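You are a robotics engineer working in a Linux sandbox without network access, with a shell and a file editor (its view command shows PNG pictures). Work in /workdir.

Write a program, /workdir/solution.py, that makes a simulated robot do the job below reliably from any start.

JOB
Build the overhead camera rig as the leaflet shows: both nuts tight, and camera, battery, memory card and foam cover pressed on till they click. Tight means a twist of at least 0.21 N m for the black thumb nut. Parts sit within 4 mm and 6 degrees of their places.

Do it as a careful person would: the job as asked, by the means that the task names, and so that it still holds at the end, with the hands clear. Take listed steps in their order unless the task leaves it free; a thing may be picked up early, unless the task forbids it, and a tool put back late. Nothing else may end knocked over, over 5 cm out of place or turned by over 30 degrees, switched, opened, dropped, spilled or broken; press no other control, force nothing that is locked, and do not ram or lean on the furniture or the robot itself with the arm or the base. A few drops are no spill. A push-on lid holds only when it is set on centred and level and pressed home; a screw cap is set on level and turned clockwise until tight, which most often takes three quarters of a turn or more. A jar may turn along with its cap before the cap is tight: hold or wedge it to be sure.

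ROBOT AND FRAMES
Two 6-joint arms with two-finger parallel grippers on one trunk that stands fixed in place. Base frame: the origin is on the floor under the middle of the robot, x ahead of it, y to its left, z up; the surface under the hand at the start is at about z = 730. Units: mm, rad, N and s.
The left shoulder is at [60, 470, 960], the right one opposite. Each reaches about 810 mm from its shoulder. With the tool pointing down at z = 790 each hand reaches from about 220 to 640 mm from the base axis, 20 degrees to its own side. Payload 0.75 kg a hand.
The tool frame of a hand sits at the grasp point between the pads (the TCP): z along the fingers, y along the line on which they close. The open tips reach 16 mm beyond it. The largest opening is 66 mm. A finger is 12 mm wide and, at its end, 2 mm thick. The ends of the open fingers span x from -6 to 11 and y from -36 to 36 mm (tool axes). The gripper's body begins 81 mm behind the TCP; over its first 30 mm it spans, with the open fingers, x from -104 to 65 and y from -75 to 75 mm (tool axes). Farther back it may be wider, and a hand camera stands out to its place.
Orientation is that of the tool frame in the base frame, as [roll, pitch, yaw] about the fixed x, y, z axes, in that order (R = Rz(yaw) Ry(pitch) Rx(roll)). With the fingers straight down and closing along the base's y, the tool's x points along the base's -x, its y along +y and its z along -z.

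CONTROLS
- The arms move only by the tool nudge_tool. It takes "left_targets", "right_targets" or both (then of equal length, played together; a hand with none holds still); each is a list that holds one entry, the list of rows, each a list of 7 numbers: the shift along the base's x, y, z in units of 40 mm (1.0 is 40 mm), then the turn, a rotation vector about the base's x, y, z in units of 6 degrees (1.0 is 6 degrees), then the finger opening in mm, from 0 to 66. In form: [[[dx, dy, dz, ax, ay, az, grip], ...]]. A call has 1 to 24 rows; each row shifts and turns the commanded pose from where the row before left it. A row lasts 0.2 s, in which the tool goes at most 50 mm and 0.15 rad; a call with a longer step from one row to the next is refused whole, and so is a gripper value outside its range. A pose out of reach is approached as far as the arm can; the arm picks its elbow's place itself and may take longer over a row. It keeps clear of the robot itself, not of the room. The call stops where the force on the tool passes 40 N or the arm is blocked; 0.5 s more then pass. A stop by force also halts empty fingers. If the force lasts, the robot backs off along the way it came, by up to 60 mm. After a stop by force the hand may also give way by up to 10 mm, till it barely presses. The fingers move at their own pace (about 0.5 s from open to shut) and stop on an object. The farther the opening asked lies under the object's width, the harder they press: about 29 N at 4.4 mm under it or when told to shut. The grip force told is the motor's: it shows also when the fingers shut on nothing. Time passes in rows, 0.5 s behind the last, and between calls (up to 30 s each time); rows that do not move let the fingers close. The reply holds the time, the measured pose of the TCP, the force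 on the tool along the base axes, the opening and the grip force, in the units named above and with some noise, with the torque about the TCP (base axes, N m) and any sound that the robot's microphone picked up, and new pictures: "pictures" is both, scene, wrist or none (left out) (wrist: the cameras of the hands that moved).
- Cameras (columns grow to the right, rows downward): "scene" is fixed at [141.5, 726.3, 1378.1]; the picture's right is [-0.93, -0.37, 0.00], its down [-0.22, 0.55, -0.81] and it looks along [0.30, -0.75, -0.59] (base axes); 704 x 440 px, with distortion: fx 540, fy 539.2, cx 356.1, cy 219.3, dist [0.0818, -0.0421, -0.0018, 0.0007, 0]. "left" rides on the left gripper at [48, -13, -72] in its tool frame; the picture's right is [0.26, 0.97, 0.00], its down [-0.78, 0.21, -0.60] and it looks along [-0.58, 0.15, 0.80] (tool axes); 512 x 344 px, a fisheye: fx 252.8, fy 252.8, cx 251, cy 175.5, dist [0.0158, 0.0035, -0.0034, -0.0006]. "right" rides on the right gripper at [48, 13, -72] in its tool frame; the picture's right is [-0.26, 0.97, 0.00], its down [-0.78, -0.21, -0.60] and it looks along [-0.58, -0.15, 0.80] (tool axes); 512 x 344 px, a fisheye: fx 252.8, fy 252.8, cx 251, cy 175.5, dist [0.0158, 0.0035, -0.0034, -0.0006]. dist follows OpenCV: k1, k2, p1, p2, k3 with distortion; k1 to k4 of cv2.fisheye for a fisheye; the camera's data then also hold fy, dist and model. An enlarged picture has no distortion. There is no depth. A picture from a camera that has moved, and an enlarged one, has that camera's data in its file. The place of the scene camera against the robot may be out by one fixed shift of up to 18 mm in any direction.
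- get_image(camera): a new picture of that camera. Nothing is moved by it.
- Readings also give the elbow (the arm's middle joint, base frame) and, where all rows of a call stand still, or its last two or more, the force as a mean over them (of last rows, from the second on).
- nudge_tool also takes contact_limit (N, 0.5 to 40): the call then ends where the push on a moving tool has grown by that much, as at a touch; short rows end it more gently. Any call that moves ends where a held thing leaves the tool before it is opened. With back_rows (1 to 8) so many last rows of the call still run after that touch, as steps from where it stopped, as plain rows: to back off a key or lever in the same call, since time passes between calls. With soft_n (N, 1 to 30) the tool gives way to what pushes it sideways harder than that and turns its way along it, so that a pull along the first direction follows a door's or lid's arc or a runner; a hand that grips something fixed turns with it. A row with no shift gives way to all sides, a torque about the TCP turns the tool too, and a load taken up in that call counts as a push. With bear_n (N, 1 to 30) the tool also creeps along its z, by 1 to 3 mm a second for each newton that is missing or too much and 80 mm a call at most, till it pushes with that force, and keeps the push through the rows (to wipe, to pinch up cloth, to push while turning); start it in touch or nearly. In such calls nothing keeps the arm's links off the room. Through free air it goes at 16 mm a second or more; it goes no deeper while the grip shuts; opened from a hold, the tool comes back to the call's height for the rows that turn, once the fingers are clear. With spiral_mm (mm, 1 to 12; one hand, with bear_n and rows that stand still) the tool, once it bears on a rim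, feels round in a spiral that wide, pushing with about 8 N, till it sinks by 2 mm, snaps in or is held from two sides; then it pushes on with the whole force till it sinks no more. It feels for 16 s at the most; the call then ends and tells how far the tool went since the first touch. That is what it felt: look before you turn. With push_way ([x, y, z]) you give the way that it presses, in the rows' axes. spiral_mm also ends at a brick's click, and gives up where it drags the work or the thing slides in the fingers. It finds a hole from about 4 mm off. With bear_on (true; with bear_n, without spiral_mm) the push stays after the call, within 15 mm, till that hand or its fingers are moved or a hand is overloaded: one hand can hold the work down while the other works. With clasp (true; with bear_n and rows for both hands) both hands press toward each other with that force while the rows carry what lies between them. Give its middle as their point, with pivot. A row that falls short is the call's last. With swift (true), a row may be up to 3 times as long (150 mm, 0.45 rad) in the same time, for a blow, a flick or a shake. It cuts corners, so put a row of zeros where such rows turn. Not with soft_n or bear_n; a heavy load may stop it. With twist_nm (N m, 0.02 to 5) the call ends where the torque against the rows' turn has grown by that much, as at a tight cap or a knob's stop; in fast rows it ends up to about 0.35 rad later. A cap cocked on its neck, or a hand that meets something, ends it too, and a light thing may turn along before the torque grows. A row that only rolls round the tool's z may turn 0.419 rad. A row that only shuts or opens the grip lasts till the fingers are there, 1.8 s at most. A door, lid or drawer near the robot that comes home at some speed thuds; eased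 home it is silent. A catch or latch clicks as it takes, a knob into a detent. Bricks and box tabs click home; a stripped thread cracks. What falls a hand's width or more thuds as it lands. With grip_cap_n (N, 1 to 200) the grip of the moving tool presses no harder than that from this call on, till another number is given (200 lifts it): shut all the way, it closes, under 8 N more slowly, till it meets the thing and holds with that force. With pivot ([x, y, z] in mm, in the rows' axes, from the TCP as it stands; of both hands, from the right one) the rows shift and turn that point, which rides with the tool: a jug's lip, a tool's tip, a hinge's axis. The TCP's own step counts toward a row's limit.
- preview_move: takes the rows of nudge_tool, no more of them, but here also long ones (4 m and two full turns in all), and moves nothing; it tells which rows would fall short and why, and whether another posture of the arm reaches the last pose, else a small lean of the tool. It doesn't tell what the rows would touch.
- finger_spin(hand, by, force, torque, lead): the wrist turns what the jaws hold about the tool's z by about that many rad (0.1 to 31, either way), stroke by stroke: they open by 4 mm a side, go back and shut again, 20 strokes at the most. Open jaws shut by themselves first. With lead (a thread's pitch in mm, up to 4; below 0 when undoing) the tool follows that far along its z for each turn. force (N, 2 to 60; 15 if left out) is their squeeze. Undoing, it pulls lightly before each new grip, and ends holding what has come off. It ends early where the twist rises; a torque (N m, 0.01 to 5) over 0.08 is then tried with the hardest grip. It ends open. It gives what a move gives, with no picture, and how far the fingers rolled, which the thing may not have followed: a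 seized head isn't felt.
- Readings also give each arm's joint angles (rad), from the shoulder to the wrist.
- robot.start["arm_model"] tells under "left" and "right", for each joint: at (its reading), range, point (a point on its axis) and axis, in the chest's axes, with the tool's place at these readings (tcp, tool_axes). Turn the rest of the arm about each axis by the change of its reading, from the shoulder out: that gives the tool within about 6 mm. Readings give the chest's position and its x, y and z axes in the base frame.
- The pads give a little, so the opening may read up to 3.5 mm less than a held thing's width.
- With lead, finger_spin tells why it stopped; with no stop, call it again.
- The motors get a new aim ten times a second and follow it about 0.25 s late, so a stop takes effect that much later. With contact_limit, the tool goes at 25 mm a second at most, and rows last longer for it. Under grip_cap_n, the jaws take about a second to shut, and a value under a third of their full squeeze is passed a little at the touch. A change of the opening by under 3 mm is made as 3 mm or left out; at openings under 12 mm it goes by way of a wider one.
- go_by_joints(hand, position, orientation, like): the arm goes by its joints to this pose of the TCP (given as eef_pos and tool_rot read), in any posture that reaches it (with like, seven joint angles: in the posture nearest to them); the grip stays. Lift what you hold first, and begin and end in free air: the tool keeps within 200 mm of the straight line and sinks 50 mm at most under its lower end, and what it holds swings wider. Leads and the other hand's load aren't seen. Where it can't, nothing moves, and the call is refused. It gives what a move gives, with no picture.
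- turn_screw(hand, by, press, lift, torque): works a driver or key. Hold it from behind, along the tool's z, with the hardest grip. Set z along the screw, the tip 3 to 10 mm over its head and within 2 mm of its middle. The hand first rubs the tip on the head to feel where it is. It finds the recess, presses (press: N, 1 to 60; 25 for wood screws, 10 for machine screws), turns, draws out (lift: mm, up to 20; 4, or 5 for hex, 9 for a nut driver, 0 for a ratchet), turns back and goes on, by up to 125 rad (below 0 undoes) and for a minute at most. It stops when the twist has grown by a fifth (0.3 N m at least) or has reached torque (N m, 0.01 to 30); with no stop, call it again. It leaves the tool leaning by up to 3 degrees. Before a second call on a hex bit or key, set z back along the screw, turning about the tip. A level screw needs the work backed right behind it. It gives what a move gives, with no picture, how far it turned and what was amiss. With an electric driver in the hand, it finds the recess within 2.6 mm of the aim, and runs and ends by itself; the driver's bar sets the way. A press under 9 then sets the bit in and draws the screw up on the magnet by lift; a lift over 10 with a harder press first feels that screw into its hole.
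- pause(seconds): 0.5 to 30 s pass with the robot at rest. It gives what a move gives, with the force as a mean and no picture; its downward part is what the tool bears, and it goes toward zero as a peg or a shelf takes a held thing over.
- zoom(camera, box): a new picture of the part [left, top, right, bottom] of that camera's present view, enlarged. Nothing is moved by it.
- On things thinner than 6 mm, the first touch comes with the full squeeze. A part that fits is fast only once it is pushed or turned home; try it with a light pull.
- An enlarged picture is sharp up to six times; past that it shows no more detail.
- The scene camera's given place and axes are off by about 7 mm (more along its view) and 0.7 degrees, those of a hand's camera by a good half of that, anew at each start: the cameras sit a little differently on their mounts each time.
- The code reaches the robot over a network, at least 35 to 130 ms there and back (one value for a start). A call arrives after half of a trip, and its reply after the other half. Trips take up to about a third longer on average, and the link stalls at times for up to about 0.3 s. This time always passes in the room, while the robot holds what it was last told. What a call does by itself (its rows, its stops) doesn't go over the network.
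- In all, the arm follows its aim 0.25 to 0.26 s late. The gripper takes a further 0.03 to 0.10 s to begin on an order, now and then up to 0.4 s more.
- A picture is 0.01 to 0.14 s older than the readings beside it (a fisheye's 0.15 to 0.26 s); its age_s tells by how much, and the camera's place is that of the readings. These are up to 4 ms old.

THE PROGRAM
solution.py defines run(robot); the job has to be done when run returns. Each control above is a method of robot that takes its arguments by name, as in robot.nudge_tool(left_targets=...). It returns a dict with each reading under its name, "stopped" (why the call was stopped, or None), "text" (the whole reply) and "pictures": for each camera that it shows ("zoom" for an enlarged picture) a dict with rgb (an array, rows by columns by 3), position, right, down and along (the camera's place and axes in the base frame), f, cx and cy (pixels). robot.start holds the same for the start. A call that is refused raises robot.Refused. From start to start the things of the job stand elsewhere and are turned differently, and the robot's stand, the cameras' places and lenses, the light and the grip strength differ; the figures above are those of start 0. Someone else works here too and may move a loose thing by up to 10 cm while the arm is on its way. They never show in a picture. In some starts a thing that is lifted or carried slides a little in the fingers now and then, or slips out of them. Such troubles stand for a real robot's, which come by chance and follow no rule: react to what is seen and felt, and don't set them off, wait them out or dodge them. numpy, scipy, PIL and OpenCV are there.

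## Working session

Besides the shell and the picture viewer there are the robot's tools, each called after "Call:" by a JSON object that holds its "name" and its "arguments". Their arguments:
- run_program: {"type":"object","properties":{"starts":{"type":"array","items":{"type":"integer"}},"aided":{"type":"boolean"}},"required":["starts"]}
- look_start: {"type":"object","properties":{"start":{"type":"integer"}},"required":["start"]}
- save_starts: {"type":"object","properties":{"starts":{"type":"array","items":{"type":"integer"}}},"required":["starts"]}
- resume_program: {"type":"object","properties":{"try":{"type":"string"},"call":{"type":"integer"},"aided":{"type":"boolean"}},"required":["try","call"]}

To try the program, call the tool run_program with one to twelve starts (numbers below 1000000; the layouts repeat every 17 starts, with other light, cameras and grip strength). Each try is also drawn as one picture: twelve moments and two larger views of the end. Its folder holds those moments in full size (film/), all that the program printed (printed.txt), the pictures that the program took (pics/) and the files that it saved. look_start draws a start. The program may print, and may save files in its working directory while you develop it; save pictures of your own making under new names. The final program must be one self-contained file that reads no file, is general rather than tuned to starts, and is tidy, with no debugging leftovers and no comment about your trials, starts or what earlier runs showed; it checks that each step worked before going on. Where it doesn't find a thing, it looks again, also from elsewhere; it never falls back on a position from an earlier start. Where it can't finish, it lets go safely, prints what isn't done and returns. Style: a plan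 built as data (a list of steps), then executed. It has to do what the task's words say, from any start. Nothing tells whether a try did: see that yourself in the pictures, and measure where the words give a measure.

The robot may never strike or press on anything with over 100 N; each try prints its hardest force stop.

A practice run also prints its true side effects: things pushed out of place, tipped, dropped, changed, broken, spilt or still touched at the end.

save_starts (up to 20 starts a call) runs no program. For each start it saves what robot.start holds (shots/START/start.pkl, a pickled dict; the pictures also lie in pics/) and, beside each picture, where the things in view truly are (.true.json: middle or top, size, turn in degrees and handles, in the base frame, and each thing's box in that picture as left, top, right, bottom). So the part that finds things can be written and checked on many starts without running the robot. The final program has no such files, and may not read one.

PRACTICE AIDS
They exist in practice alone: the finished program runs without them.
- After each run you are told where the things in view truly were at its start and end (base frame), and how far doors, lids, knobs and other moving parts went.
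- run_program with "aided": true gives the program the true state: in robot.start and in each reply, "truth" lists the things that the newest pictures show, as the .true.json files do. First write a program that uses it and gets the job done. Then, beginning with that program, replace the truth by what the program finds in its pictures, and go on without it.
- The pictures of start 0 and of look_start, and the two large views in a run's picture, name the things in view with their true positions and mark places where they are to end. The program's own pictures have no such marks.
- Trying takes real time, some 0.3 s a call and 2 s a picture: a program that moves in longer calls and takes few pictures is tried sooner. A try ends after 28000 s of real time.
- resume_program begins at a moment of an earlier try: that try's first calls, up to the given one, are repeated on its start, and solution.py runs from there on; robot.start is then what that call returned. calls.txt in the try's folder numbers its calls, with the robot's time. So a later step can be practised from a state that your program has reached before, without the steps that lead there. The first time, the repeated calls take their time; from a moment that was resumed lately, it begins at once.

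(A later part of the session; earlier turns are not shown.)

```bash
cd /workdir && cat src/b_mesh.py src/c_pic.py; cat x/hook.py; cat x/ed1.py x/st.py build.py
```

```text
# ---------------------------------------------------------------- shapes

def rect(sx, sy, z, x=0.0, y=0.0):
    return np.array([(x + a * sx / 2, y + b * sy / 2, z) for a, b in ((1, 1), (-1, 1), (-1, -1), (1, -1))])


def circle(r, z, x=0.0, y=0.0, n=32):
    a = np.arange(n) * 2 * np.pi / n
    r = r * (1 + (np.pi / n) ** 2 / 3)
    return np.c_[x + r * np.cos(a), y + r * np.sin(a), np.full(n, float(z))]


def box(sx, sy, z0, z1, x=0.0, y=0.0):
    return [rect(0, 0, z0, x, y), rect(sx, sy, z0, x, y), rect(sx, sy, z1, x, y), rect(0, 0, z1, x, y)]


def stack(*levels, x=0.0, y=0.0):
    """Rectangles (sx, sy, z), listed from the bottom up the outside and then down the inside."""
    return [rect(sx, sy, z, x, y) for sx, sy, z in levels]


def lathe(*levels, x=0.0, y=0.0, n=32):
    """Circles (r, z), listed from the bottom up the outside and then down the inside."""
    return [circle(r, z, x, y, n) for r, z in levels]


class Shape:
    """A body made of lofts (lists of rings): its triangles, and sample points on its edges.
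    The true outline may stray from it by about rough mm."""

    def __init__(self, *lofts, spacing=1.0, rough=0.2):
        self.lofts, self.rough = [np.array(loft, float) for loft in lofts], rough
        triangles, edges = [], []
        for v in self.lofts:
            w = np.roll(v, -1, 1)
            normal = np.cross(w[1:] - v[:-1], v[1:] - w[:-1])
            normal = unit(normal)
            triangles += [np.stack(t, 2).reshape(-1, 3, 3) for t in ((v[:-1], w[:-1], w[1:]), (v[:-1], w[1:], v[1:]))]
            before = np.concatenate([normal[-1:] if np.allclose(v[0], v[-1]) else -normal[:1], normal])
            after = np.concatenate([normal, -normal[-1:]])
            last = len(v) - np.allclose(v[0], v[-1])
            edges.append(np.stack([v, w, before, after], 2)[:last].reshape(-1, 4, 3))
            edges.append(np.stack([v[:-1], v[1:], np.roll(normal, 1, 1), normal], 2).reshape(-1, 4, 3))
        t = np.concatenate(triangles)
        self.triangles = t[norm(np.cross(t[:, 1] - t[:, 0], t[:, 2] - t[:, 0]), 1) > 1e-6]
        e = np.concatenate(edges)
        length, bend = norm(e[:, 1] - e[:, 0], 1), (e[:, 2] * e[:, 3]).sum(1)
        keep = (length > 0.3) & (bend < 0.9995)
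        e, length, bend = e[keep], length[keep], bend[keep]
        count = np.ceil(length / spacing - 0.013).astype(int)
        k = np.repeat(np.arange(len(e)), count)
        along = (np.arange(len(k)) - np.repeat(np.cumsum(count) - count, count) + 0.5) / count[k]
        self.tangent = unit(e[k, 1] - e[k, 0])
        self.points = e[k, 0] + along[:, None] * (e[k, 1] - e[k, 0])
        self.sides = e[k, 2:]
        self.sharp = bend[k] < 0.88
        corners = self.triangles.reshape(-1, 3)
        self.low, self.high = corners.min(0), corners.max(0)
        self.centre = (self.low + self.high) / 2
        self.corners = np.array(list(itertools.product(*zip(self.low, self.high))))


def hidden(points, triangles, slack=0.6):
    """Which points lie behind any of the triangles, all in the camera's frame."""
    a, b, c = triangles[:, 0], triangles[:, 1], triangles[:, 2]
    planes = np.stack([np.cross(b, c), np.cross(c, a), np.cross(a, b)])
    volume = (planes[0] * a).sum(1)
    front = volume < -1e-6
    planes = (planes[:, front] / volume[front, None]).astype(np.float32)
    nearer = (points - slack * unit(points)).astype(np.float32)
    u, v, w = (nearer @ p.T for p in planes)
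    return ((np.minimum(np.minimum(u, v), w) > 1e-5) & (u + v + w > 1)).any(1)


# ---------------------------------------------------------------- blocks (convex bodies of 8 corners)

BLOCK_FACES = np.array([(0, 2, 1), (0, 3, 2), (4, 5, 6), (4, 6, 7)]
                       + [t for i, j in ((0, 1), (1, 2), (2, 3), (3, 0)) for t in ((i, j, j + 4), (i, j + 4, i + 4))])
BLOCK_EDGES = np.array([(1, -1, -1, 1, 1, -1, -1, 1), (1, 1, -1, -1, 1, 1, -1, -1), (-1, -1, -1, -1, 1, 1, 1, 1)], np.float32)
NO_BLOCKS = np.zeros((0, 8, 3))
FAR = 30.0


def block(sx, sy, z0, z1, x=0.0, y=0.0):
    return np.r_[rect(sx, sy, z0, x, y), rect(sx, sy, z1, x, y)]


def span(x0, x1, y0, y1, z0, z1):
    return block(x1 - x0, y1 - y0, z0, z1, (x0 + x1) / 2, (y0 + y1) / 2)


def spread_blocks(poses, blocks):
    """The blocks (b, 8, 3) at each of the poses (n, 4, 4), as (n, b, 8, 3)."""
    return blocks @ poses[:, None, :3, :3].swapaxes(-1, -2) + poses[:, None, None, :3, 3]


def clearance(moving, fixed):
    """For each set of moving blocks a lower bound, FAR at most, of its distance from the fixed ones."""
    moving, fixed = moving.astype(np.float32), fixed.astype(np.float32)
    result = np.full(len(moving), FAR, np.float32)
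    if not len(moving) or not len(fixed):
        return result
    low, high, bottom, top = moving.min(2), moving.max(2), fixed.min(1), fixed.max(1)
    apart = np.full(low.shape[:2] + (len(fixed),), -np.inf, np.float32)
    for c in range(3):
        apart = np.maximum(apart, np.maximum(low[:, :, None, c] - top[:, c], bottom[:, c] - high[:, :, None, c]))
    pairs = np.argwhere(apart < FAR)
    for first in range(0, len(pairs), 8000):
        i, j, k = pairs[first:first + 8000].T
        a, b = moving[i, j], fixed[k]
        edges = np.concatenate([BLOCK_EDGES @ a, BLOCK_EDGES @ b], 1)
        one, other = np.triu_indices(6, 1)
        axes = np.cross(edges[:, one], edges[:, other])
        axes /= np.sqrt((axes ** 2).sum(2, keepdims=True)) + 1e-3
        along = np.ascontiguousarray((np.concatenate([a, b], 1) @ axes.swapaxes(1, 2)).swapaxes(0, 1))
        pa, pb = along[:8], along[8:]
        parted = np.maximum(pa.min(0) - pb.max(0), pb.min(0) - pa.max(0)).max(1)
        np.minimum.at(result, i, np.maximum(parted, apart[i, j, k]))
    return result


# ---------------------------------------------------------------- fitting shapes to pictures

FAINT_EDGE = 2.0
GAMMA = 2.2
DIRECTIONS = 8
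# Ranges of hue and saturation (of 256) and of brightness (per cent of the picture's white).
COLOURS = {'blue': ((135, 175), (58, 300), (25, 200)), 'red': ((-14, 12), (90, 300), (12, 200)),
           'orange': ((5, 20), (180, 300), (20, 200)), 'yellow': ((23, 40), (180, 300), (25, 200)),
           'green': ((62, 122), (70, 300), (10, 200)), 'brown': ((10, 25), (85, 200), (20, 80)),
           'dark': ((-99, 300), (-99, 110), (-99, 60)), 'grey': ((-99, 300), (-99, 85), (-99, 75)),
           'pale': ((-99, 300), (-99, 150), (25, 200))}
NOISE = np.random.default_rng(0).standard_normal((1200, 6))

# A fitted pose, the share of its outline that lies on edges, the points of that outline, and what
# the picture alone says of the pose: the information matrix and the gradient of its likelihood.
Fit = namedtuple('Fit', 'T score points information pull', defaults=(0.0, (), None, None))


def clearness(step):
    return step ** 2 / (step ** 2 + FAINT_EDGE ** 2)


class Picture:
    """An undistorted picture. Poses here are in the camera's frame: x right, y down, z along."""

    def __init__(self, data):
        self.rgb = np.ascontiguousarray(data['rgb'])
        self.f, self.middle = data['f'], np.array([data['cx'], data['cy']])
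        self.size = np.array(self.rgb.shape[1::-1])
        self.tone = cv2.GaussianBlur(np.sqrt(self.rgb.astype(np.float32) + 12) * 16, (0, 0), 0.8)
        self.light = cv2.GaussianBlur((self.rgb / np.float32(255)) ** GAMMA, (0, 0), 0.7)
        self.screens = np.zeros((0, 3, 3))
        self.maps = None

    def project(self, points):
        return self.f * points[..., :2] / np.maximum(points[..., 2:], 1.0) + self.middle

    def rays(self, pixels):
        xy = (np.asarray(pixels, float) - self.middle) / self.f
        return np.concatenate([xy, np.ones_like(xy[..., :1])], -1)

    def inside(self, pixels, margin=3):
        return ((pixels > margin) & (pixels < self.size - 1 - margin)).all(-1)

    def sample(self, image, pixels):
        flat = pixels.reshape(len(pixels), -1, 2).astype(np.float32)
        values = cv2.remap(image, flat, None, cv2.INTER_LINEAR, borderMode=cv2.BORDER_REPLICATE)
        return values.reshape(pixels.shape[:-1] + image.shape[2:])

    def tint(self, colour):
        """How well each pixel has the colour, from 0 to 1. Pale things count only where they show edges."""
        hsv = cv2.cvtColor(cv2.GaussianBlur(self.rgb, (0, 0), 1), cv2.COLOR_RGB2HSV_FULL).astype(np.float32)
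        hsv[..., 0] = (hsv[..., 0] + 40) % 256 - 40
        hsv[..., 2] *= 100 / np.percentile(hsv[::4, ::4, 2], 93)
        low, high = np.float32(COLOURS[colour]).T
        tint = np.clip(0.5 + np.minimum(hsv - low, high - hsv) / np.float32((4, 30, 20)), 0, 1).min(2)
        if colour == 'pale':
            tint *= np.clip(cv2.morphologyEx(self.tone, cv2.MORPH_GRADIENT, np.ones((7, 7))).max(2) / 15 - 0.5, 0, 1)
        return tint

    def cover(self, solids, grow=0):
        """The pixels that convex bodies, given by their corners, cover."""
        mask = np.zeros(self.size[::-1], np.uint8)
        for corners in np.clip(self.project(solids[solids[..., 2].max(1) > 5]), -3e4, 3e4).round().astype(np.int32):
            cv2.fillConvexPoly(mask, cv2.convexHull(corners), 1)
        return cv2.dilate(mask, None, iterations=grow) > 0

    def outline(self, shape, T, most=500, screened=True):
        """Indices of the shape's edge points that show in the picture."""
        eye = inv(T)[:3, 3]
        facing = np.einsum('nij,nj->ni', shape.sides, unit(eye - shape.points))
        front = facing > 0
        edge = (front[:, 0] != front[:, 1]) | (shape.sharp & (facing.min(1) > 0.03))
        points = carry(T, shape.points)
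        k = np.flatnonzero(edge & (points[:, 2] > 15) & self.inside(self.project(points)))
        if len(k) > 2 * most:
            k = k[np.linspace(0, len(k) - 1, 2 * most).astype(int)]
        k = k[~hidden(points[k], carry(T, shape.triangles))]
        if screened and len(self.screens):
            k = k[~hidden(points[k], self.screens, 1.5)]
        return k[np.linspace(0, len(k) - 1, min(most, len(k))).astype(int)]

    def linearise(self, shape, T, k):
        """Pixels and normals of edge points, and how far they move across their edge as T moves."""
        P, along = carry(T, shape.points[k]), shape.tangent[k] @ T[:3, :3].T
        plane = np.cross(P, along)
        plane /= norm(plane[:, :2], 1)[:, None] + 1e-9
        pull = plane * (self.f / P[:, 2:])
        return self.project(P), plane[:, :2], np.c_[pull, np.cross(P - T[:3, 3], pull)]

    def profiles(self, pixels, normals, reach):
        """Across each edge, at whole pixels from -reach to reach: where an edge lies, and how clear it is."""
        steps = np.arange(-reach - 2, reach + 3)[None, :, None, None]
        aside = np.array([-2.0, 0, 2])[None, None, :, None]
        n = normals[:, None, None]
        light = self.sample(self.light, pixels[:, None, None] + steps * n + aside * n[..., ::-1] * (1, -1)).mean(2)
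        tone = np.sqrt(255 * light ** (1 / GAMMA) + 12) * 16
        g = norm(light[:, 2:] - light[:, :-2], 2)
        left, mid, right = g[:, :-2], g[:, 1:-1], g[:, 2:]
        offset = np.arange(-reach, reach + 1) + np.clip(
            (right - left) / (2 * np.maximum(2 * mid - left - right, 1e-9)), -0.5, 0.5)
        step = norm(tone[:, 3:-1] - tone[:, 1:-3], 2) / 2
        return offset, step * ((mid >= left) & (mid >= right))

    def edges_near(self, pixels, normals, reach):
        """For each point the offset of the likeliest edge within reach, and how clear it is (0 to 1)."""
        offset, step = self.profiles(pixels, normals, int(np.ceil(reach)))
        clear = clearness(step)
        best = np.argmax(clear * step ** 0.25 * np.exp(-(offset / reach) ** 2), 1)
        rows = np.arange(len(step))
        return offset[rows, best], clear[rows, best]

    def edge_maps(self):
        """At half size, for each direction: how near each pixel is to an edge of that direction."""
        if self.maps is None:
            small = cv2.resize(self.tone, None, fx=0.5, fy=0.5, interpolation=cv2.INTER_AREA)
            gx, gy = (cv2.Sobel(small, -1, *order, scale=1 / 8) for order in ((1, 0), (0, 1)))
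            xx, xy, yy = (cv2.transform(p, np.ones((1, 3))) for p in (gx * gx, gx * gy, gy * gy))
            total = xx + yy
            self.maps = []
            for a in np.arange(DIRECTIONS) * np.pi / DIRECTIONS:
                step = (round(np.sin(a)), round(np.cos(a)))
                ridge = (total >= np.roll(total, step, (0, 1))) & (total >= np.roll(total, (-step[0], -step[1]), (0, 1)))
                match = ((xx - yy) * np.float32(np.cos(2 * a)) + xy * np.float32(2 * np.sin(2 * a))) / (total + 2 * FAINT_EDGE ** 2)
                self.maps.append(cv2.GaussianBlur(cv2.dilate(np.maximum(match, 0) ** 2 * ridge, None), (0, 0), 0.8))
        return self.maps

    def slide(self, shape, T, reach, count=3):
        """The best few poses, with their scores, that T takes when its outline slides over the picture."""
        k = self.outline(shape, T, 130)
        if len(k) < 12:
            return []
        pixels, normals, _ = self.linearise(shape, T, k)
        way = np.round(np.arctan2(normals[:, 1], normals[:, 0]) / np.pi * DIRECTIONS).astype(int) % DIRECTIONS
        r, maps = int(reach / 2) + 1, self.edge_maps()
        height, width = maps[0].shape
        total = np.zeros((2 * r + 1, 2 * r + 1), np.float32)
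        for (u, v), i in zip(np.round(pixels / 2 - 0.25).astype(int), way):
            top, left = max(v - r, 0), max(u - r, 0)
            patch = maps[i][top:min(v + r + 1, height), left:min(u + r + 1, width)]
            total[top - v + r:top - v + r + patch.shape[0], left - u + r:left - u + r + patch.shape[1]] += patch
        far = np.hypot(*np.mgrid[-r:r + 1, -r:r + 1]) / r
        total = total / len(k) - 0.06 * far ** 2
        peaks = np.argwhere(total >= cv2.dilate(total, np.ones((5, 5), np.uint8)))
        peaks = peaks[np.argsort(-total[peaks[:, 0], peaks[:, 1]])[:count]]
        step = 2 * carry(T, shape.points[k])[:, 2].mean() / self.f
        found = []
        for v, u in peaks:
            found.append((total[v, u], shift((u - r) * step, (v - r) * step) @ T))
        return found

    def settle(self, shape, T, prior, spread, reach):
        """Improve T by random trials and then by least squares; spread is the covariance of the prior pose."""
        weight = np.linalg.inv(spread)
        k = self.outline(shape, T, 350)
        if len(k) < 12:
            return Fit(T)
        slack = max(1.0, shape.rough * self.f / carry(T, shape.points[k])[:, 2].mean() / 0.9)
        if reach > 3:
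            pixels, normals, J = self.linearise(shape, T, k[::2])
            clear = clearness(self.profiles(pixels, normals, int(reach))[1])
            place = np.arange(-int(reach), int(reach) + 1)
            fine = np.arange(-2 * int(reach) - 6, 2 * int(reach) + 7) / 2
            start, mean = gap(prior, T), np.zeros(6)
            cover = np.linalg.inv(weight + J.T @ J / len(J) / (reach / 3.5) ** 2)
            for blur in np.maximum((1.8, 1.4, 1.1, 0.9), 0.9 * slack):
                table = (clear[:, None, :] * np.exp(-0.5 * ((fine[:, None] - place) / blur) ** 2)).max(2)
                trials = mean + NOISE @ np.linalg.cholesky(cover).T
                trials[0] = mean
                index = np.clip(np.rint(2 * (trials @ J.T) - 2 * fine[0]), 0, len(fine) - 1).astype(np.intp)
                off = trials + start
                score = table.ravel()[index + np.arange(len(J)) * len(fine)].mean(1) - 0.004 * ((off @ weight) * off).sum(1)
                best = trials[np.argsort(-score)[:40]]
                mean, cover = best[:10].mean(0), 0.25 * cover + np.cov(best.T)
            T = moved(T, mean)
            k = self.outline(shape, T, 450)
            if len(k) < 12:
                return Fit(T)
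        for near, tight in slack * np.array([(3, 1.5), (2.5, 1.0), (2, 0.7), (2, 0.6), (2, 0.5)]):
            pixels, normals, J = self.linearise(shape, T, k)
            offset, clear = self.edges_near(pixels, normals, near)
            start, d = gap(prior, T), np.zeros(6)
            for _ in range(3):
                w = clear / (1 + ((offset - J @ d) / tight) ** 2) ** 2 * min(1.0, 120 / len(k)) / slack ** 2
                information = J.T @ (w[:, None] * J)
                d = np.linalg.solve(information + weight, J.T @ (w * offset) - weight @ start)
            T = moved(T, d)
        match = clear * np.exp(-0.5 * ((offset - J @ d) / 0.9 / slack) ** 2)
        return Fit(T, match.mean(), carry(T, shape.points[k]), information, J.T @ (w * (offset - J @ d)))

    def fit(self, shape, prior, spread, starts=None):
        """The pose of the shape near prior that fits the picture best."""
        k = self.outline(shape, prior, 60)
        if len(k) < 8:
            return Fit(prior)
        J = self.linearise(shape, prior, k)[2]
        reach = float(np.clip(3 * np.sqrt(np.percentile(((J @ spread) * J).sum(1), 80)), 4, 150))
        if starts is None:
            starts = [T for _, T in self.slide(shape, prior, reach)] if reach > 7 else [prior]
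        fits = [self.settle(shape, T, prior, spread, min(reach, 10)) for T in starts]
        weight = np.linalg.inv(spread)
        return max(fits, key=lambda fit: fit.score - 0.004 * gap(prior, fit.T) @ weight @ gap(prior, fit.T), default=Fit(prior))


def spread_of(T, mm, degrees, about=None):
    """Covariance of a pose T that may be off by so much along and about its own axes."""
    R = T[:3, :3]
    A = np.zeros((6, 6))
    A[:3, :3], A[3:, 3:] = R * mm, R * np.radians(degrees)
    if about is not None:
        A[:3, 3:] = np.cross(A[3:, 3:].T, T[:3, 3] - about).T
    return A @ A.T
# dev harness: logging, overlays, state saving / resuming
import pickle, io, os, time, json, traceback, functools
np.set_printoptions(precision=2, suppress=True, linewidth=220)
OPT = json.load(open('/workdir/opt.json'))
_log = open('log.txt', 'w', buffering=1)
class D: calls = 0; shots = 0; t = 0.0; last = None; drawn = None; rows = []
def say(*a): print('%6.1f #%d' % (D.t, D.calls), *a, file=_log)
def r1(v): return np.round(np.asarray(v, float), 1)
class Link:
    def __init__(s, robot): s.robot, s.Refused, s.start = robot, robot.Refused, robot.start
    def __getattr__(s, n):
        def f(**k):
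            try: r = getattr(s.robot, n)(**k); D.calls += 1
            except s.Refused as e: say('  REFUSED', n, e); raise
            if n == 'go_by_joints': say('    anchor', k['hand'], r[k['hand'] + '_eef_pos'], r[k['hand'] + '_ft_force'], r[k['hand'] + '_moment'])
            if 'time' in r:
                D.t = r['time']; D.last = r
                odd = [l for l in r['text'].splitlines() if not l.startswith(('time', 'left', 'right', 'chest', 'stopped'))]
                if odd or r['stopped']: say('  REPLY', r['stopped'], odd)
                D.rows.append((D.calls, n, k, {a: b for a, b in r.items() if a not in ('text', 'pictures')}))
            return r
        return f
def flush_picture():
    if D.drawn is not None and D.drawn[1]:
        pic, items, name = D.drawn; im = np.ascontiguousarray((255 * (pic.rgb[..., ::-1] / 255.) ** 0.75).astype(np.uint8))
        for pts, ok in items:
            for u, v in pic.project(pts).round().astype(int):
                if 0 <= u < 512 and 0 <= v < 512: im[v, u] = (0, 255, 0) if ok else (255, 0, 255)
        os.makedirs('o', exist_ok=True); cv2.imwrite('o/%s.jpg' % name, cv2.rotate(im, cv2.ROTATE_180), [1, 92])
    D.drawn = None
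_snap, _sight, _fit = Watcher.snap, Watcher.sight, Picture.fit
def snap(self, hand, *a, **k):
    flush_picture(); p = _snap(self, hand, *a, **k); D.drawn = (p, [], '%04d%s' % (D.calls, hand.side[0])); p.call = D.calls
    D.rows.append((D.calls, 'view', hand.side, {t.name + str(i): inv(hand.camera.T) @ t.T for i, t in enumerate(self.things) if t.known}))
    return p
def fit(self, *a, **k): D.fit = _fit(self, *a, **k); return D.fit
def sight(self, hand, picture, thing):
    before = inv(hand.camera.T) @ thing.T; D.fit = None; r = _sight(self, hand, picture, thing)
    if D.fit is not None:
        g = gap(before, inv(hand.camera.T) @ thing.T if r else D.fit.T)
        if D.drawn and len(D.fit.points): D.drawn[1].append((D.fit.points, r))
        picture.notes = getattr(picture, 'notes', []) + ['%s%s %.2f (%.1f,%.1f)' % ('' if r else '!', thing.name, D.fit.score, norm(g[:3]), np.degrees(norm(g[3:])))]
    return r
Watcher.snap, Watcher.sight, Picture.fit = snap, sight, fit
def traced(cls, name, before=None, after=None):
    f = getattr(cls, name)
    @functools.wraps(f)
    def g(self, *a, **k):
        if before: say(before(self, *a, **k))
        r = f(self, *a, **k)
        if after: say(after(self, r, *a, **k))
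        return r
    setattr(cls, name, g)
def tilt(g): return int(round(np.degrees(np.arccos(np.clip(-g[2, 2], -1, 1))) * np.sign(-g[2, 0] + 1e-9)))
def hs(h): return '%s tilt %d at %s w%d cost %.1f' % (h.hand.side, tilt(h.grasp), r1(h.grasp[:3, 3]), h.width, h.cost)
def notes(self, r, hand, *a, **k): return '    look %s ' % hand.side[0] + '; '.join(getattr(D.drawn[0], 'notes', []))
traced(Watcher, 'look', after=notes)
traced(Finder, 'scan', after=lambda s, r, hand, *a, **k: '  scan %s missing %s' % (hand.side, [t.name for t in s.things if not t.known]))
for n in ('pick', 'set_down', 'hand_over'): traced(Handler, n, before=lambda s, t, *h, n=n: '  %s %s at %s: %s' % (n, t.name, r1(t.T[:3, 3]), ' -> '.join(map(hs, h))))
traced(Fitter, 'insert', before=lambda s, st, t, h: '  insert %s' % hs(h), after=lambda s, r, st, t, h: '  placed: off %s' % r1(gap(st.place, inv(footing(s.bases(st))) @ t.T) * [1, 1, 1, 57, 57, 57]))
traced(Handler, 'shut', after=lambda s, r, h, t, w: '    shut %.1f (w %d) force %.1f' % (h.opening, w, D.last[h.side + '_grip_force']))
traced(Robot, 'glide', after=lambda s, r, goals, *a, **k: '    glide ' + ' '.join('%s err %s F %s' % (h.side[0], r1(gap(g, h.T) * [1, 1, 1, 57, 57, 57]), r1(h.force)) for h, g in goals.items()))
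traced(Robot, 'lead', after=lambda s, r, h, q, g, *a, **k: '    lead%d z %.1f err %s F %s M %s' % (len(g), g[-1][2, 3], r1(gap(g[-1], h.T) * [1, 1, 1, 57, 57, 57]), r1(h.force), h.moment))
traced(Fitter, 'slide_in', before=lambda s, seat: '   slide from %.1f error %s' % (seat.height, np.round(seat.error(), 2)), after=lambda s, r, seat: '   slid %s to %.1f error %s' % (r, seat.height, np.round(seat.error(), 2)))
traced(Fitter, 'check_seat', after=lambda s, r, *a: '   seat worth %s %s' % ({k: round(float(v), 2) for k, v in r.items()}, '; '.join(getattr(D.drawn[0], 'notes', []))))
traced(Fitter, 'lowest', after=lambda s, r, *a: '   lowest %s' % r)
_ch = Handler.check_hold
def check_hold(self, hand):
    before = hand.holds.local; D.scores = []
    try: return _ch(self, hand)
    finally:
        if D.drawn and D.scores:
            f = max(D.scores, key=lambda f: f.score)
            if len(f.points): D.drawn[1].append((f.points, f.score > GOOD_FIT))
        say('    hold', hand.side[0], 'open %.1f' % hand.opening, ' '.join('%.2f' % f.score for f in D.scores), 'moved', r1(gap(before, hand.holds.local)[3:] * 57), r1(gap(inv(before), inv(hand.holds.local))[:3]))
Handler.check_hold = check_hold
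_match = Watcher.match
def match(self, *a):
    f = _match(self, *a)
    if f is not None and hasattr(D, 'scores'): D.scores.append(f)
    return f
Watcher.match = match
traced(Fitter, 'press_home', after=lambda s, r, seat: '   pressed %s to %.1f error %s' % (r, seat.height, np.round(seat.error(), 2)))
_learn = Hand.learn
def learn(self, before):
    lag = nearest(solve(self.shoulder, self.aim), self.q) - self.q
    t = self.holds
    D.rows.append((D.calls, 'lag', self.side, dict(kind=t and NAMES[id(t.kind)], q=self.q, before=before, lag=lag, way=self.way, bias=self.bias, force=self.force, point=None if t is None else t.centre)))
    _learn(self, before)
Hand.learn = learn
_play = Robot.play
def play(self, aims, hold=0, **k):
    _play(self, aims, hold, **k)
    if hold == 3 and all(aims.values()):
        for h in aims: say('    push F', r1(h.force), 'M', h.moment, 'at', r1(h.T[:3, 3]))
Robot.play = play
_judge = Finder.judge
def judge(self, hand, picture, thing, guesses):
    r = _judge(self, hand, picture, thing, guesses)
    if r and r[0][0] > 0.3:
        say('    judge', thing.name, 'wide' if guesses[0][1] is None else 'close', ' '.join('%.2f/%.2f' % (w, f.score) for w, T, f in r[:3]), np.round(carry(hand.camera.T @ r[0][2].T, thing.kind.shape.centre)))
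        if D.drawn and len(r[0][2].points): D.drawn[1].append((r[0][2].points, r[0][0] > SURE_FIT))
    return r
Finder.judge = judge
traced(Fitter, 'watch', after=lambda s, r, seat, eye: '   watch h %.1f error %s' % (seat.height - seat.step.depth, np.round(seat.error(), 2)))
NAMES = {id(v): k for k, v in list(globals().items()) if isinstance(v, (Kind, type)) and k[0].isupper()}
class Saver(pickle.Pickler):
    def persistent_id(s, o):
        if isinstance(o, Link): return 'link'
        if isinstance(o, Kind): return NAMES[id(o)]
    def reducer_override(s, o):
        if isinstance(o, type) and id(o) in NAMES and o.__module__ == Kind.__module__: return eval, (NAMES[id(o)],)
        return NotImplemented
def save(rig, k):
    os.makedirs('state', exist_ok=True); Saver(open('state/%02d.pkl' % k, 'wb')).dump((rig, k, D.calls, D.t))
    pickle.dump(D.rows, open('rows.pkl', 'wb'))
def restore(path, link):
    class U(pickle.Unpickler):
        def persistent_load(s, p): return link if p == 'link' else globals()[p]
        def find_class(s, m, n): return (lambda name: globals()[name]) if n == 'eval' else super().find_class(m, n)
    return U(open(path, 'rb')).load()
_print = print
def print(*a, **k):
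    _print(*a, **k)
    if 'file' not in k: say('PRINT', *a)
def run(robot):
    link = Link(robot); first = -2
    if robot.start['time'] > 0:
        rig, first, D.calls, D.t = restore('/workdir/' + OPT['resume'], link); first -= 2
    else: rig = Fitter(link)
    k = first - 1
    try:
        for k in range(first, OPT.get('until', len(PLAN) + 2) - 2):
            save(rig, k + 2); say('STEP', k + 2, PLAN[k].name if k >= 0 else ('survey', 'foot')[k], 'cpu %.0f' % time.process_time())
            if k + 2 in OPT.get('skip', []): continue
            carry_out(rig, *([rig.survey], [rig.draw_foot])[k] if k < 0 else (rig.mount, PLAN[k]))
        save(rig, min(k + 3, 98)); say('END', k + 3)
    except Exception:
        say(traceback.format_exc()[-900:]); _print(traceback.format_exc()[-200:]); save(rig, 99)
    try:
        if 'extra' in globals(): extra(rig)
    except Exception:
        say(traceback.format_exc()[-900:])
    flush_picture(); pickle.dump(D.rows, open('rows.pkl', 'wb'))
    for t in rig.things: open('belief.txt', 'a').write('%s %s %s %.1f %.1f\n' % (t.name, t.known, r1(t.centre), yaw_of(t.T), lean_of(t.T)))
    for t in []: say('  belief', t.name, t.known, r1(t.centre), round(yaw_of(t.T), 1), round(lean_of(t.T), 1))
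import re
def sub(path, old, new, count=1):
    s=open(path).read()
    assert s.count(old)>=1, (path, old)
    assert count!=1 or s.count(old)==1, ('many', path, old)
    open(path,'w').write(s.replace(old,new))
def method(path, name, new):
    """replace a method or function by name"""
    s=open(path).read()
    m=re.search(r'^( *)def %s\(.*?(?=^\1(?:def |@)|^class |^# ---|^def |^[A-Z_]+ = |\Z)'%name, s, re.S|re.M)
    assert m,(path,name)
    tail=m.group(0)[len(m.group(0).rstrip('\n')):]
    open(path,'w').write(s[:m.start()]+new.strip('\n')+tail+s[m.end():])
"""state(run,k): a saved rig, offline; ideal harness"""
exec(open('x/ideal.py').read().split("if __name__=='__main__':\n  for a in sys.argv[1:]:\n    w=ideal")[0])
def state(run,k,cls=None):
    class U(pickle.Unpickler):
        def persistent_load(s,p): return None if p=='link' else G[p]
        def find_class(s,m,n): return (lambda name:G[name]) if n=='eval' else super().find_class(m,n)
    d=run if '/' in str(run) else glob.glob('runs/%03d_*'%run)[0]
    w=U(open('%s/state/%02d.pkl'%(d,k),'rb')).load()[0]
    w.__class__=cls or Ideal; w.notes=[]; w.rows=0; w.bad=[]
    return w
def hs(H,n=7): return ' '.join('%s/%d/%.1f'%(','.join('%d'%round(x) for x in np.r_[h.grasp[1:3,3],np.degrees(np.arctan2(h.grasp[1,1],h.grasp[0,1]))]),tilt(h.grasp),h.cost) for h in sorted(H,key=lambda h:h.cost)[:n])+' (%d)'%len(H)
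def why(w,st,n=7):
    seat=shift(z=st.short)@footing(w.bases(st))@st.place
    for t in [t for t in w.things if t.kind is st.kind and not t.built]:
        print(st.name,'at',t.T[:3,3],round(yaw_of(t.T)),'seat',seat[:3,3],'near',[(u.name,(u.centre-t.centre)[:2].round()) for u in w.things if u is not t and norm(u.centre-t.centre)<110])
        for hand in w.hands:
            g=w.grasps(hand,t)
            print(' ',hand.side,'firsts',hs(w.placed(g,t,t.T,lift_for(t)),n))
            print(' ',hand.side,'lasts ',hs(w.placed(g,t,seat,st.depth+HOVER-st.short),n))
"""./py build.py [extra files...]: solution.py = src/*.py + extras"""
import glob,sys
open('solution.py','w').write(''.join(open(f).read() for f in sorted(glob.glob('src/*.py')))+''.join('\n\n'+open(f).read() for f in sys.argv[1:]))
compile(open('solution.py').read(),'solution.py','exec')
```

```bash
cd /workdir && ls runs/036_start3 runs/036_start3/state; grep -v "^ *[0-9.]* *#[0-9]* lead" runs/036_start3/log.txt | tail -30 | cut -c1-220; cat opt.json; cat x/ov.py x/crop.py x/ideal.py
```

```text
runs/036_start3:
belief.txt
calls.txt
film
film.png
log.txt
o
pics
printed.txt
rows.pkl
solution.py
state

runs/036_start3/state:
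12.pkl
13.pkl
99.pkl
1508.2 #1029    watch h -15.9 error [0.08 0.08]
1511.5 #1030     lead11 z 966.8 err [ 0.1  1.   0.7  0.1 -0.4  1.5] F [4.2 1.4 1.1] M [-0.11  0.23  0.3 ]
1512.9 #1031     lead4 z 968.3 err [ 0.  -0.6 -0.1  0.1  0.   0.2] F [-3.5 -0.5 -1. ] M [ 0.07 -0.04 -0.03]
1514.6 #1032   REPLY stopped in row 6 (right hand): the torque grew by the amount asked; the commanded pose is now the measured one []
1514.6 #1033     anchor right [520.4, -225.5, 971.2] [2.0, 0.6, -1.9] [0.08, 0.0, -0.07]
1516.7 #1034     lead4 z 968.3 err [ 0.3 -0.2  0.5 -0.3  0.2  0. ] F [-3.2 -1.4 -1.2] M [-0.01 -0.06 -0.06]
1518.2 #1035   REPLY stopped in row 3 (right hand): the torque grew by the amount asked; the commanded pose is now the measured one []
1518.2 #1036     anchor right [521.3, -225.4, 971.2] [-1.0, 0.6, -0.1] [0.09, 0.07, 0.01]
1521.8 #1038     glide r err [ 0.8 -2.8 -2.4  0.1  0.3  0. ] F [ 0.9  0.1 -0.6]
1521.8 #1039    seat worth {0: 0.77, 5: 0.66, 10: 0.49, 15: 0.39, 21: 0.39, 28: 0.35} right nut 0.77 (1.6,0.7)
1521.8 #1039   placed: off [ 0.  -0.1  0.6  0.2  0.4  0. ]
1521.8 #1039 STEP 13 lens cpu 30
1521.8 #1039   pick lens at [ 484.2 -306.   741.5]: right tilt -52 at [ 0.  0. 60.] w56 cost 0.8
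1529.0 #1042     look r lens 0.75 (1.2,0.1)
1530.2 #1043     glide r err [ 0.3  2.3  1.3  0.2 -0.   0. ] F [-1.8  0.2  1.5]
1530.2 #1044     look r lens 0.78 (0.4,0.1)
1531.5 #1045     glide r err [ 2.   0.8  1.1  0.2 -0.1  0. ] F [-1.4  0.4  1.1]
1532.3 #1046     glide r err [ 0.9 -0.4 -1.1 -0.1 -0.1 -0.1] F [ 0.8 -0.2  1. ]
1533.9 #1047     shut 55.5 (w 56) force 32.7
1536.0 #1048   REPLY stopped in row 4 (right hand): the held thing left the tool; the commanded pose is now the measured one []
1536.0 #1049     anchor right [485.8, -315.6, 830.2] [-0.4, -0.8, -0.6] [0.0, 0.0, 0.04]
1536.7 #1049 PRINT trouble: stopped in row 4 (right hand): the held thing left the tool; the commanded pose is now the measured one
1536.7 #1049 Traceback (most recent call last):
  File "solution.py", line 2238, in run
    carry_out(rig, *([rig.survey], [rig.draw_foot])[k] if k < 0 else (rig.mount, PLAN[k]))
    ~~~~~~~~~^^^^^^^^^^^^^^^^^^^^^^^^^^^^^^^^^^^^^^^^^^^^^^^^^^^^^^^^^^^^^^^^^^^^^^^^^^^^^
  File "solution.py", line 2092, in carry_out
    raise Lost('gave up after repeated trouble')
<run_path>.Lost: gave up after repeated trouble

{"until": 14, "resume": "runs/035_start3/state/12.pkl"}
"""ov.py run cols scale call call ... : overlays montage"""
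from dev import *
run=glob.glob('runs/%s_*'%sys.argv[1].zfill(3) if '_' not in sys.argv[1] else 'runs/'+sys.argv[1])[0]
ims=[]
for c in sys.argv[4:]:
    f=glob.glob(run+'/o/%04d*'%int(c))
    if f: im=cv2.imread(f[0]); cv2.putText(im,f[0].split('/')[-1][:5],(4,18),0,.6,(0,255,255),2); ims.append(im)
grid(ims,int(sys.argv[2]),scale=float(sys.argv[3]))
"""crop.py run  call:thingname:x,y,z:halfmm ... : crops round a point of a thing, with the model drawn"""
from x.items import *
run=int(sys.argv[1]); ims=[]
K={'post':POST,'foot':FOOT,'sleeve':SLEEVE,'panel':PANEL,'diffuser':DIFFUSER,'bridge':BRIDGE,'nut':NUT,'lens':LENS,'camera':CAMERA,'card':CARD,'battery':BATTERY,'micro':MIC,'foam':FOAM}
for a in sys.argv[2:]:
    c,name,p,h=a.split(':'); c=int(c); p=np.array(p.split(','),float); V=views(run)
    key=[k for k in V[c] if k.endswith(name)][0]; nxt=V[c][key]
    pic=picture(run,c); P=carry(nxt,p); u,v=pic.project(P); r=float(h)*pic.f/P[2]; s=400/(2*r)
    kind=[v_ for k_,v_ in K.items() if k_ in key][-1] if 'post' not in key else POST
    M=np.array([[s,0,200-s*u],[0,s,200-s*v]]); im=cv2.warpAffine((255*(pic.rgb[...,::-1]/255.)**.8).astype(np.uint8),M,(400,400),flags=cv2.INTER_CUBIC)
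    k=pic.outline(kind.shape,nxt,3000)
    for x,y in pic.project(carry(nxt,kind.shape.points[k]))*s+M[:,2]: cv2.circle(im,(int(x),int(y)),1,(0,255,0),-1)
    im=flip(im); cv2.putText(im,str(c),(4,18),0,.6,(0,255,255),2); ims.append(im)
grid(ims,min(len(ims),4))
"""ideal.py S ... : the whole plan on a perfect robot (planning and routing only)"""
exec(open('x/t7.py').read().split("if __name__")[0])
class Ideal(Fitter):
    def play(s,*a,**k): pass
    def drive(s,paths,hold=1):
        for h,qs in paths.items(): h.q=qs[-1]; h.opening=h.opening if h.holds else h.grip; s.rows+=len(qs)
    def glide(s,goals,pace=15,free=True):
        for h,g in goals.items(): h.q=h.line(g,pace)[-1]
    def lead(s,h,start,goals,pace=8,**k):
        for g in goals: h.q=h.line(g,pace)[-1]
        return h.q
    def set_grip(s,h,o,rows=2): h.grip=h.opening=o
    def shut(s,h,t,w): h.grip=w-8; h.opening=w
    def look(s,h,things,*a,**k): return [True]*len(things)
    def check_hold(s,h): return True
    def check_seat(s,*a): return True
    def press_home(s,seat): return True
    def screw_tight(s,seat): s.note('swing%d/%d'%s.swing(Hold(0,seat.hand,inv(seat.thing.local),30,seat.pose()),seat.hand.q,[seat.thing])); return True
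    def slide_in(s,seat): s.lead(seat.hand,0,[seat.tool(seat.step.short)]); return True
    def route(s,h,g):
        t=time.process_time(); r=super().route(h,g); t=time.process_time()-t
        if r is None or t>2: s.note('ROUTE%s(%.0fs)'%('-FAIL' if r is None else '',t)); s.bad.append((h.side,h.q,g))
        return r
    def note(s,x): s.notes.append(x)
    def pick(s,t,h): s.note('%s%d'%(h.hand.side[0],tilt(h.grasp))); super().pick(t,h)
    def set_down(s,t,h): s.note('_'); super().set_down(t,h)
    def hand_over(s,t,g,h): s.note('~%s%d'%(h.hand.side[0],tilt(h.grasp))); super().hand_over(t,g,h)
    def insert(s,st,t,h): s.note('c%.1f'%h.cost); super().insert(st,t,h)
    def post_watch(s,*a):
        e=super().post_watch(*a)
        if e is None: s.note('NOEYE')
        return e
def ideal(n):
    w=world(n,Ideal); w.notes=[]; w.rows=0; w.bad=[]; return w
if __name__=='__main__':
  for a in sys.argv[1:]:
    w=ideal(int(a)); out=[]; t0=time.process_time(); G['print']=lambda *a: w.note('['+' '.join(map(str,a[1:]))[:40]+']')
    try:
        x0=w.foot.T[:2,3]; carry_out(w,w.draw_foot); out.append('foot %s->%s'%(x0.round(),w.foot.T[:2,3].round())+''.join(w.notes))
        for st in PLAN:
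            w.notes=[]; out.append(''.join(x[0] for x in st.name.split())+':'); carry_out(w,w.mount,st); out[-1]+=' '.join(w.notes)
    except Lost as e: out[-1]+=" ".join(w.notes[:3])+" LOST"
    del G['print']; print(a,'cpu %.0fs rows %d'%(time.process_time()-t0,w.rows),' | '.join(out),flush=True)
```

```bash
cd /workdir && ./py x/ov.py 36 2 1 1042 1044; ls v | head -50; cat runs/036_start3/belief.txt
```

```text
a.txt
b.txt
m1.png
m2.png
board True [461.1 -70.8 735.6] -0.5 0.2
bridge True [515.7 -69.2 958.8] -0.2 0.8
foot True [517.3 -70.8 770.1] -0.5 0.1
camera True [ 474.7 -452.6  762.8] -159.1 0.0
right light panel True [ 515.5 -205.7  858.6] 89.0 1.1
left light panel True [517.4  63.8 858.2] -91.2 0.5
lens True [ 477.9 -306.7  799. ] -0.7 0.3
right sleeve True [ 515.5 -222.5  814.7] 0.0 0.8
left sleeve True [518.1  80.  815.2] -0.9 1.0
foam cover True [ 365.5 -446.1  758.7] -0.3 0.2
left nut True [517.   80.3 959.3] -1.0 0.4
right nut True [ 514.7 -222.2  960.1] -0.7 0.3
post rack True [589.  217.  756.3] -0.4 0.2
left post True [517.9  80.  859.8] -1.0 0.5
right post True [ 515.4 -221.9  860.4] -0.7 0.5
diffuser rack True [364.3 252.8 753.6] -1.5 0.3
left diffuser True [516.4  38.2 868.8] -91.4 1.9
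right diffuser True [ 515.3 -183.8  873.7] 86.9 2.4
tray True [ 583.7 -362.4  750.9] -0.4 0.3
microphone True [ 583.9 -312.3  784.3] -0.4 0.1
memory card True [ 583.7 -362.2  766.8] -0.7 0.3
battery True [ 583.3 -412.5  770.6] -0.4 0.4
```

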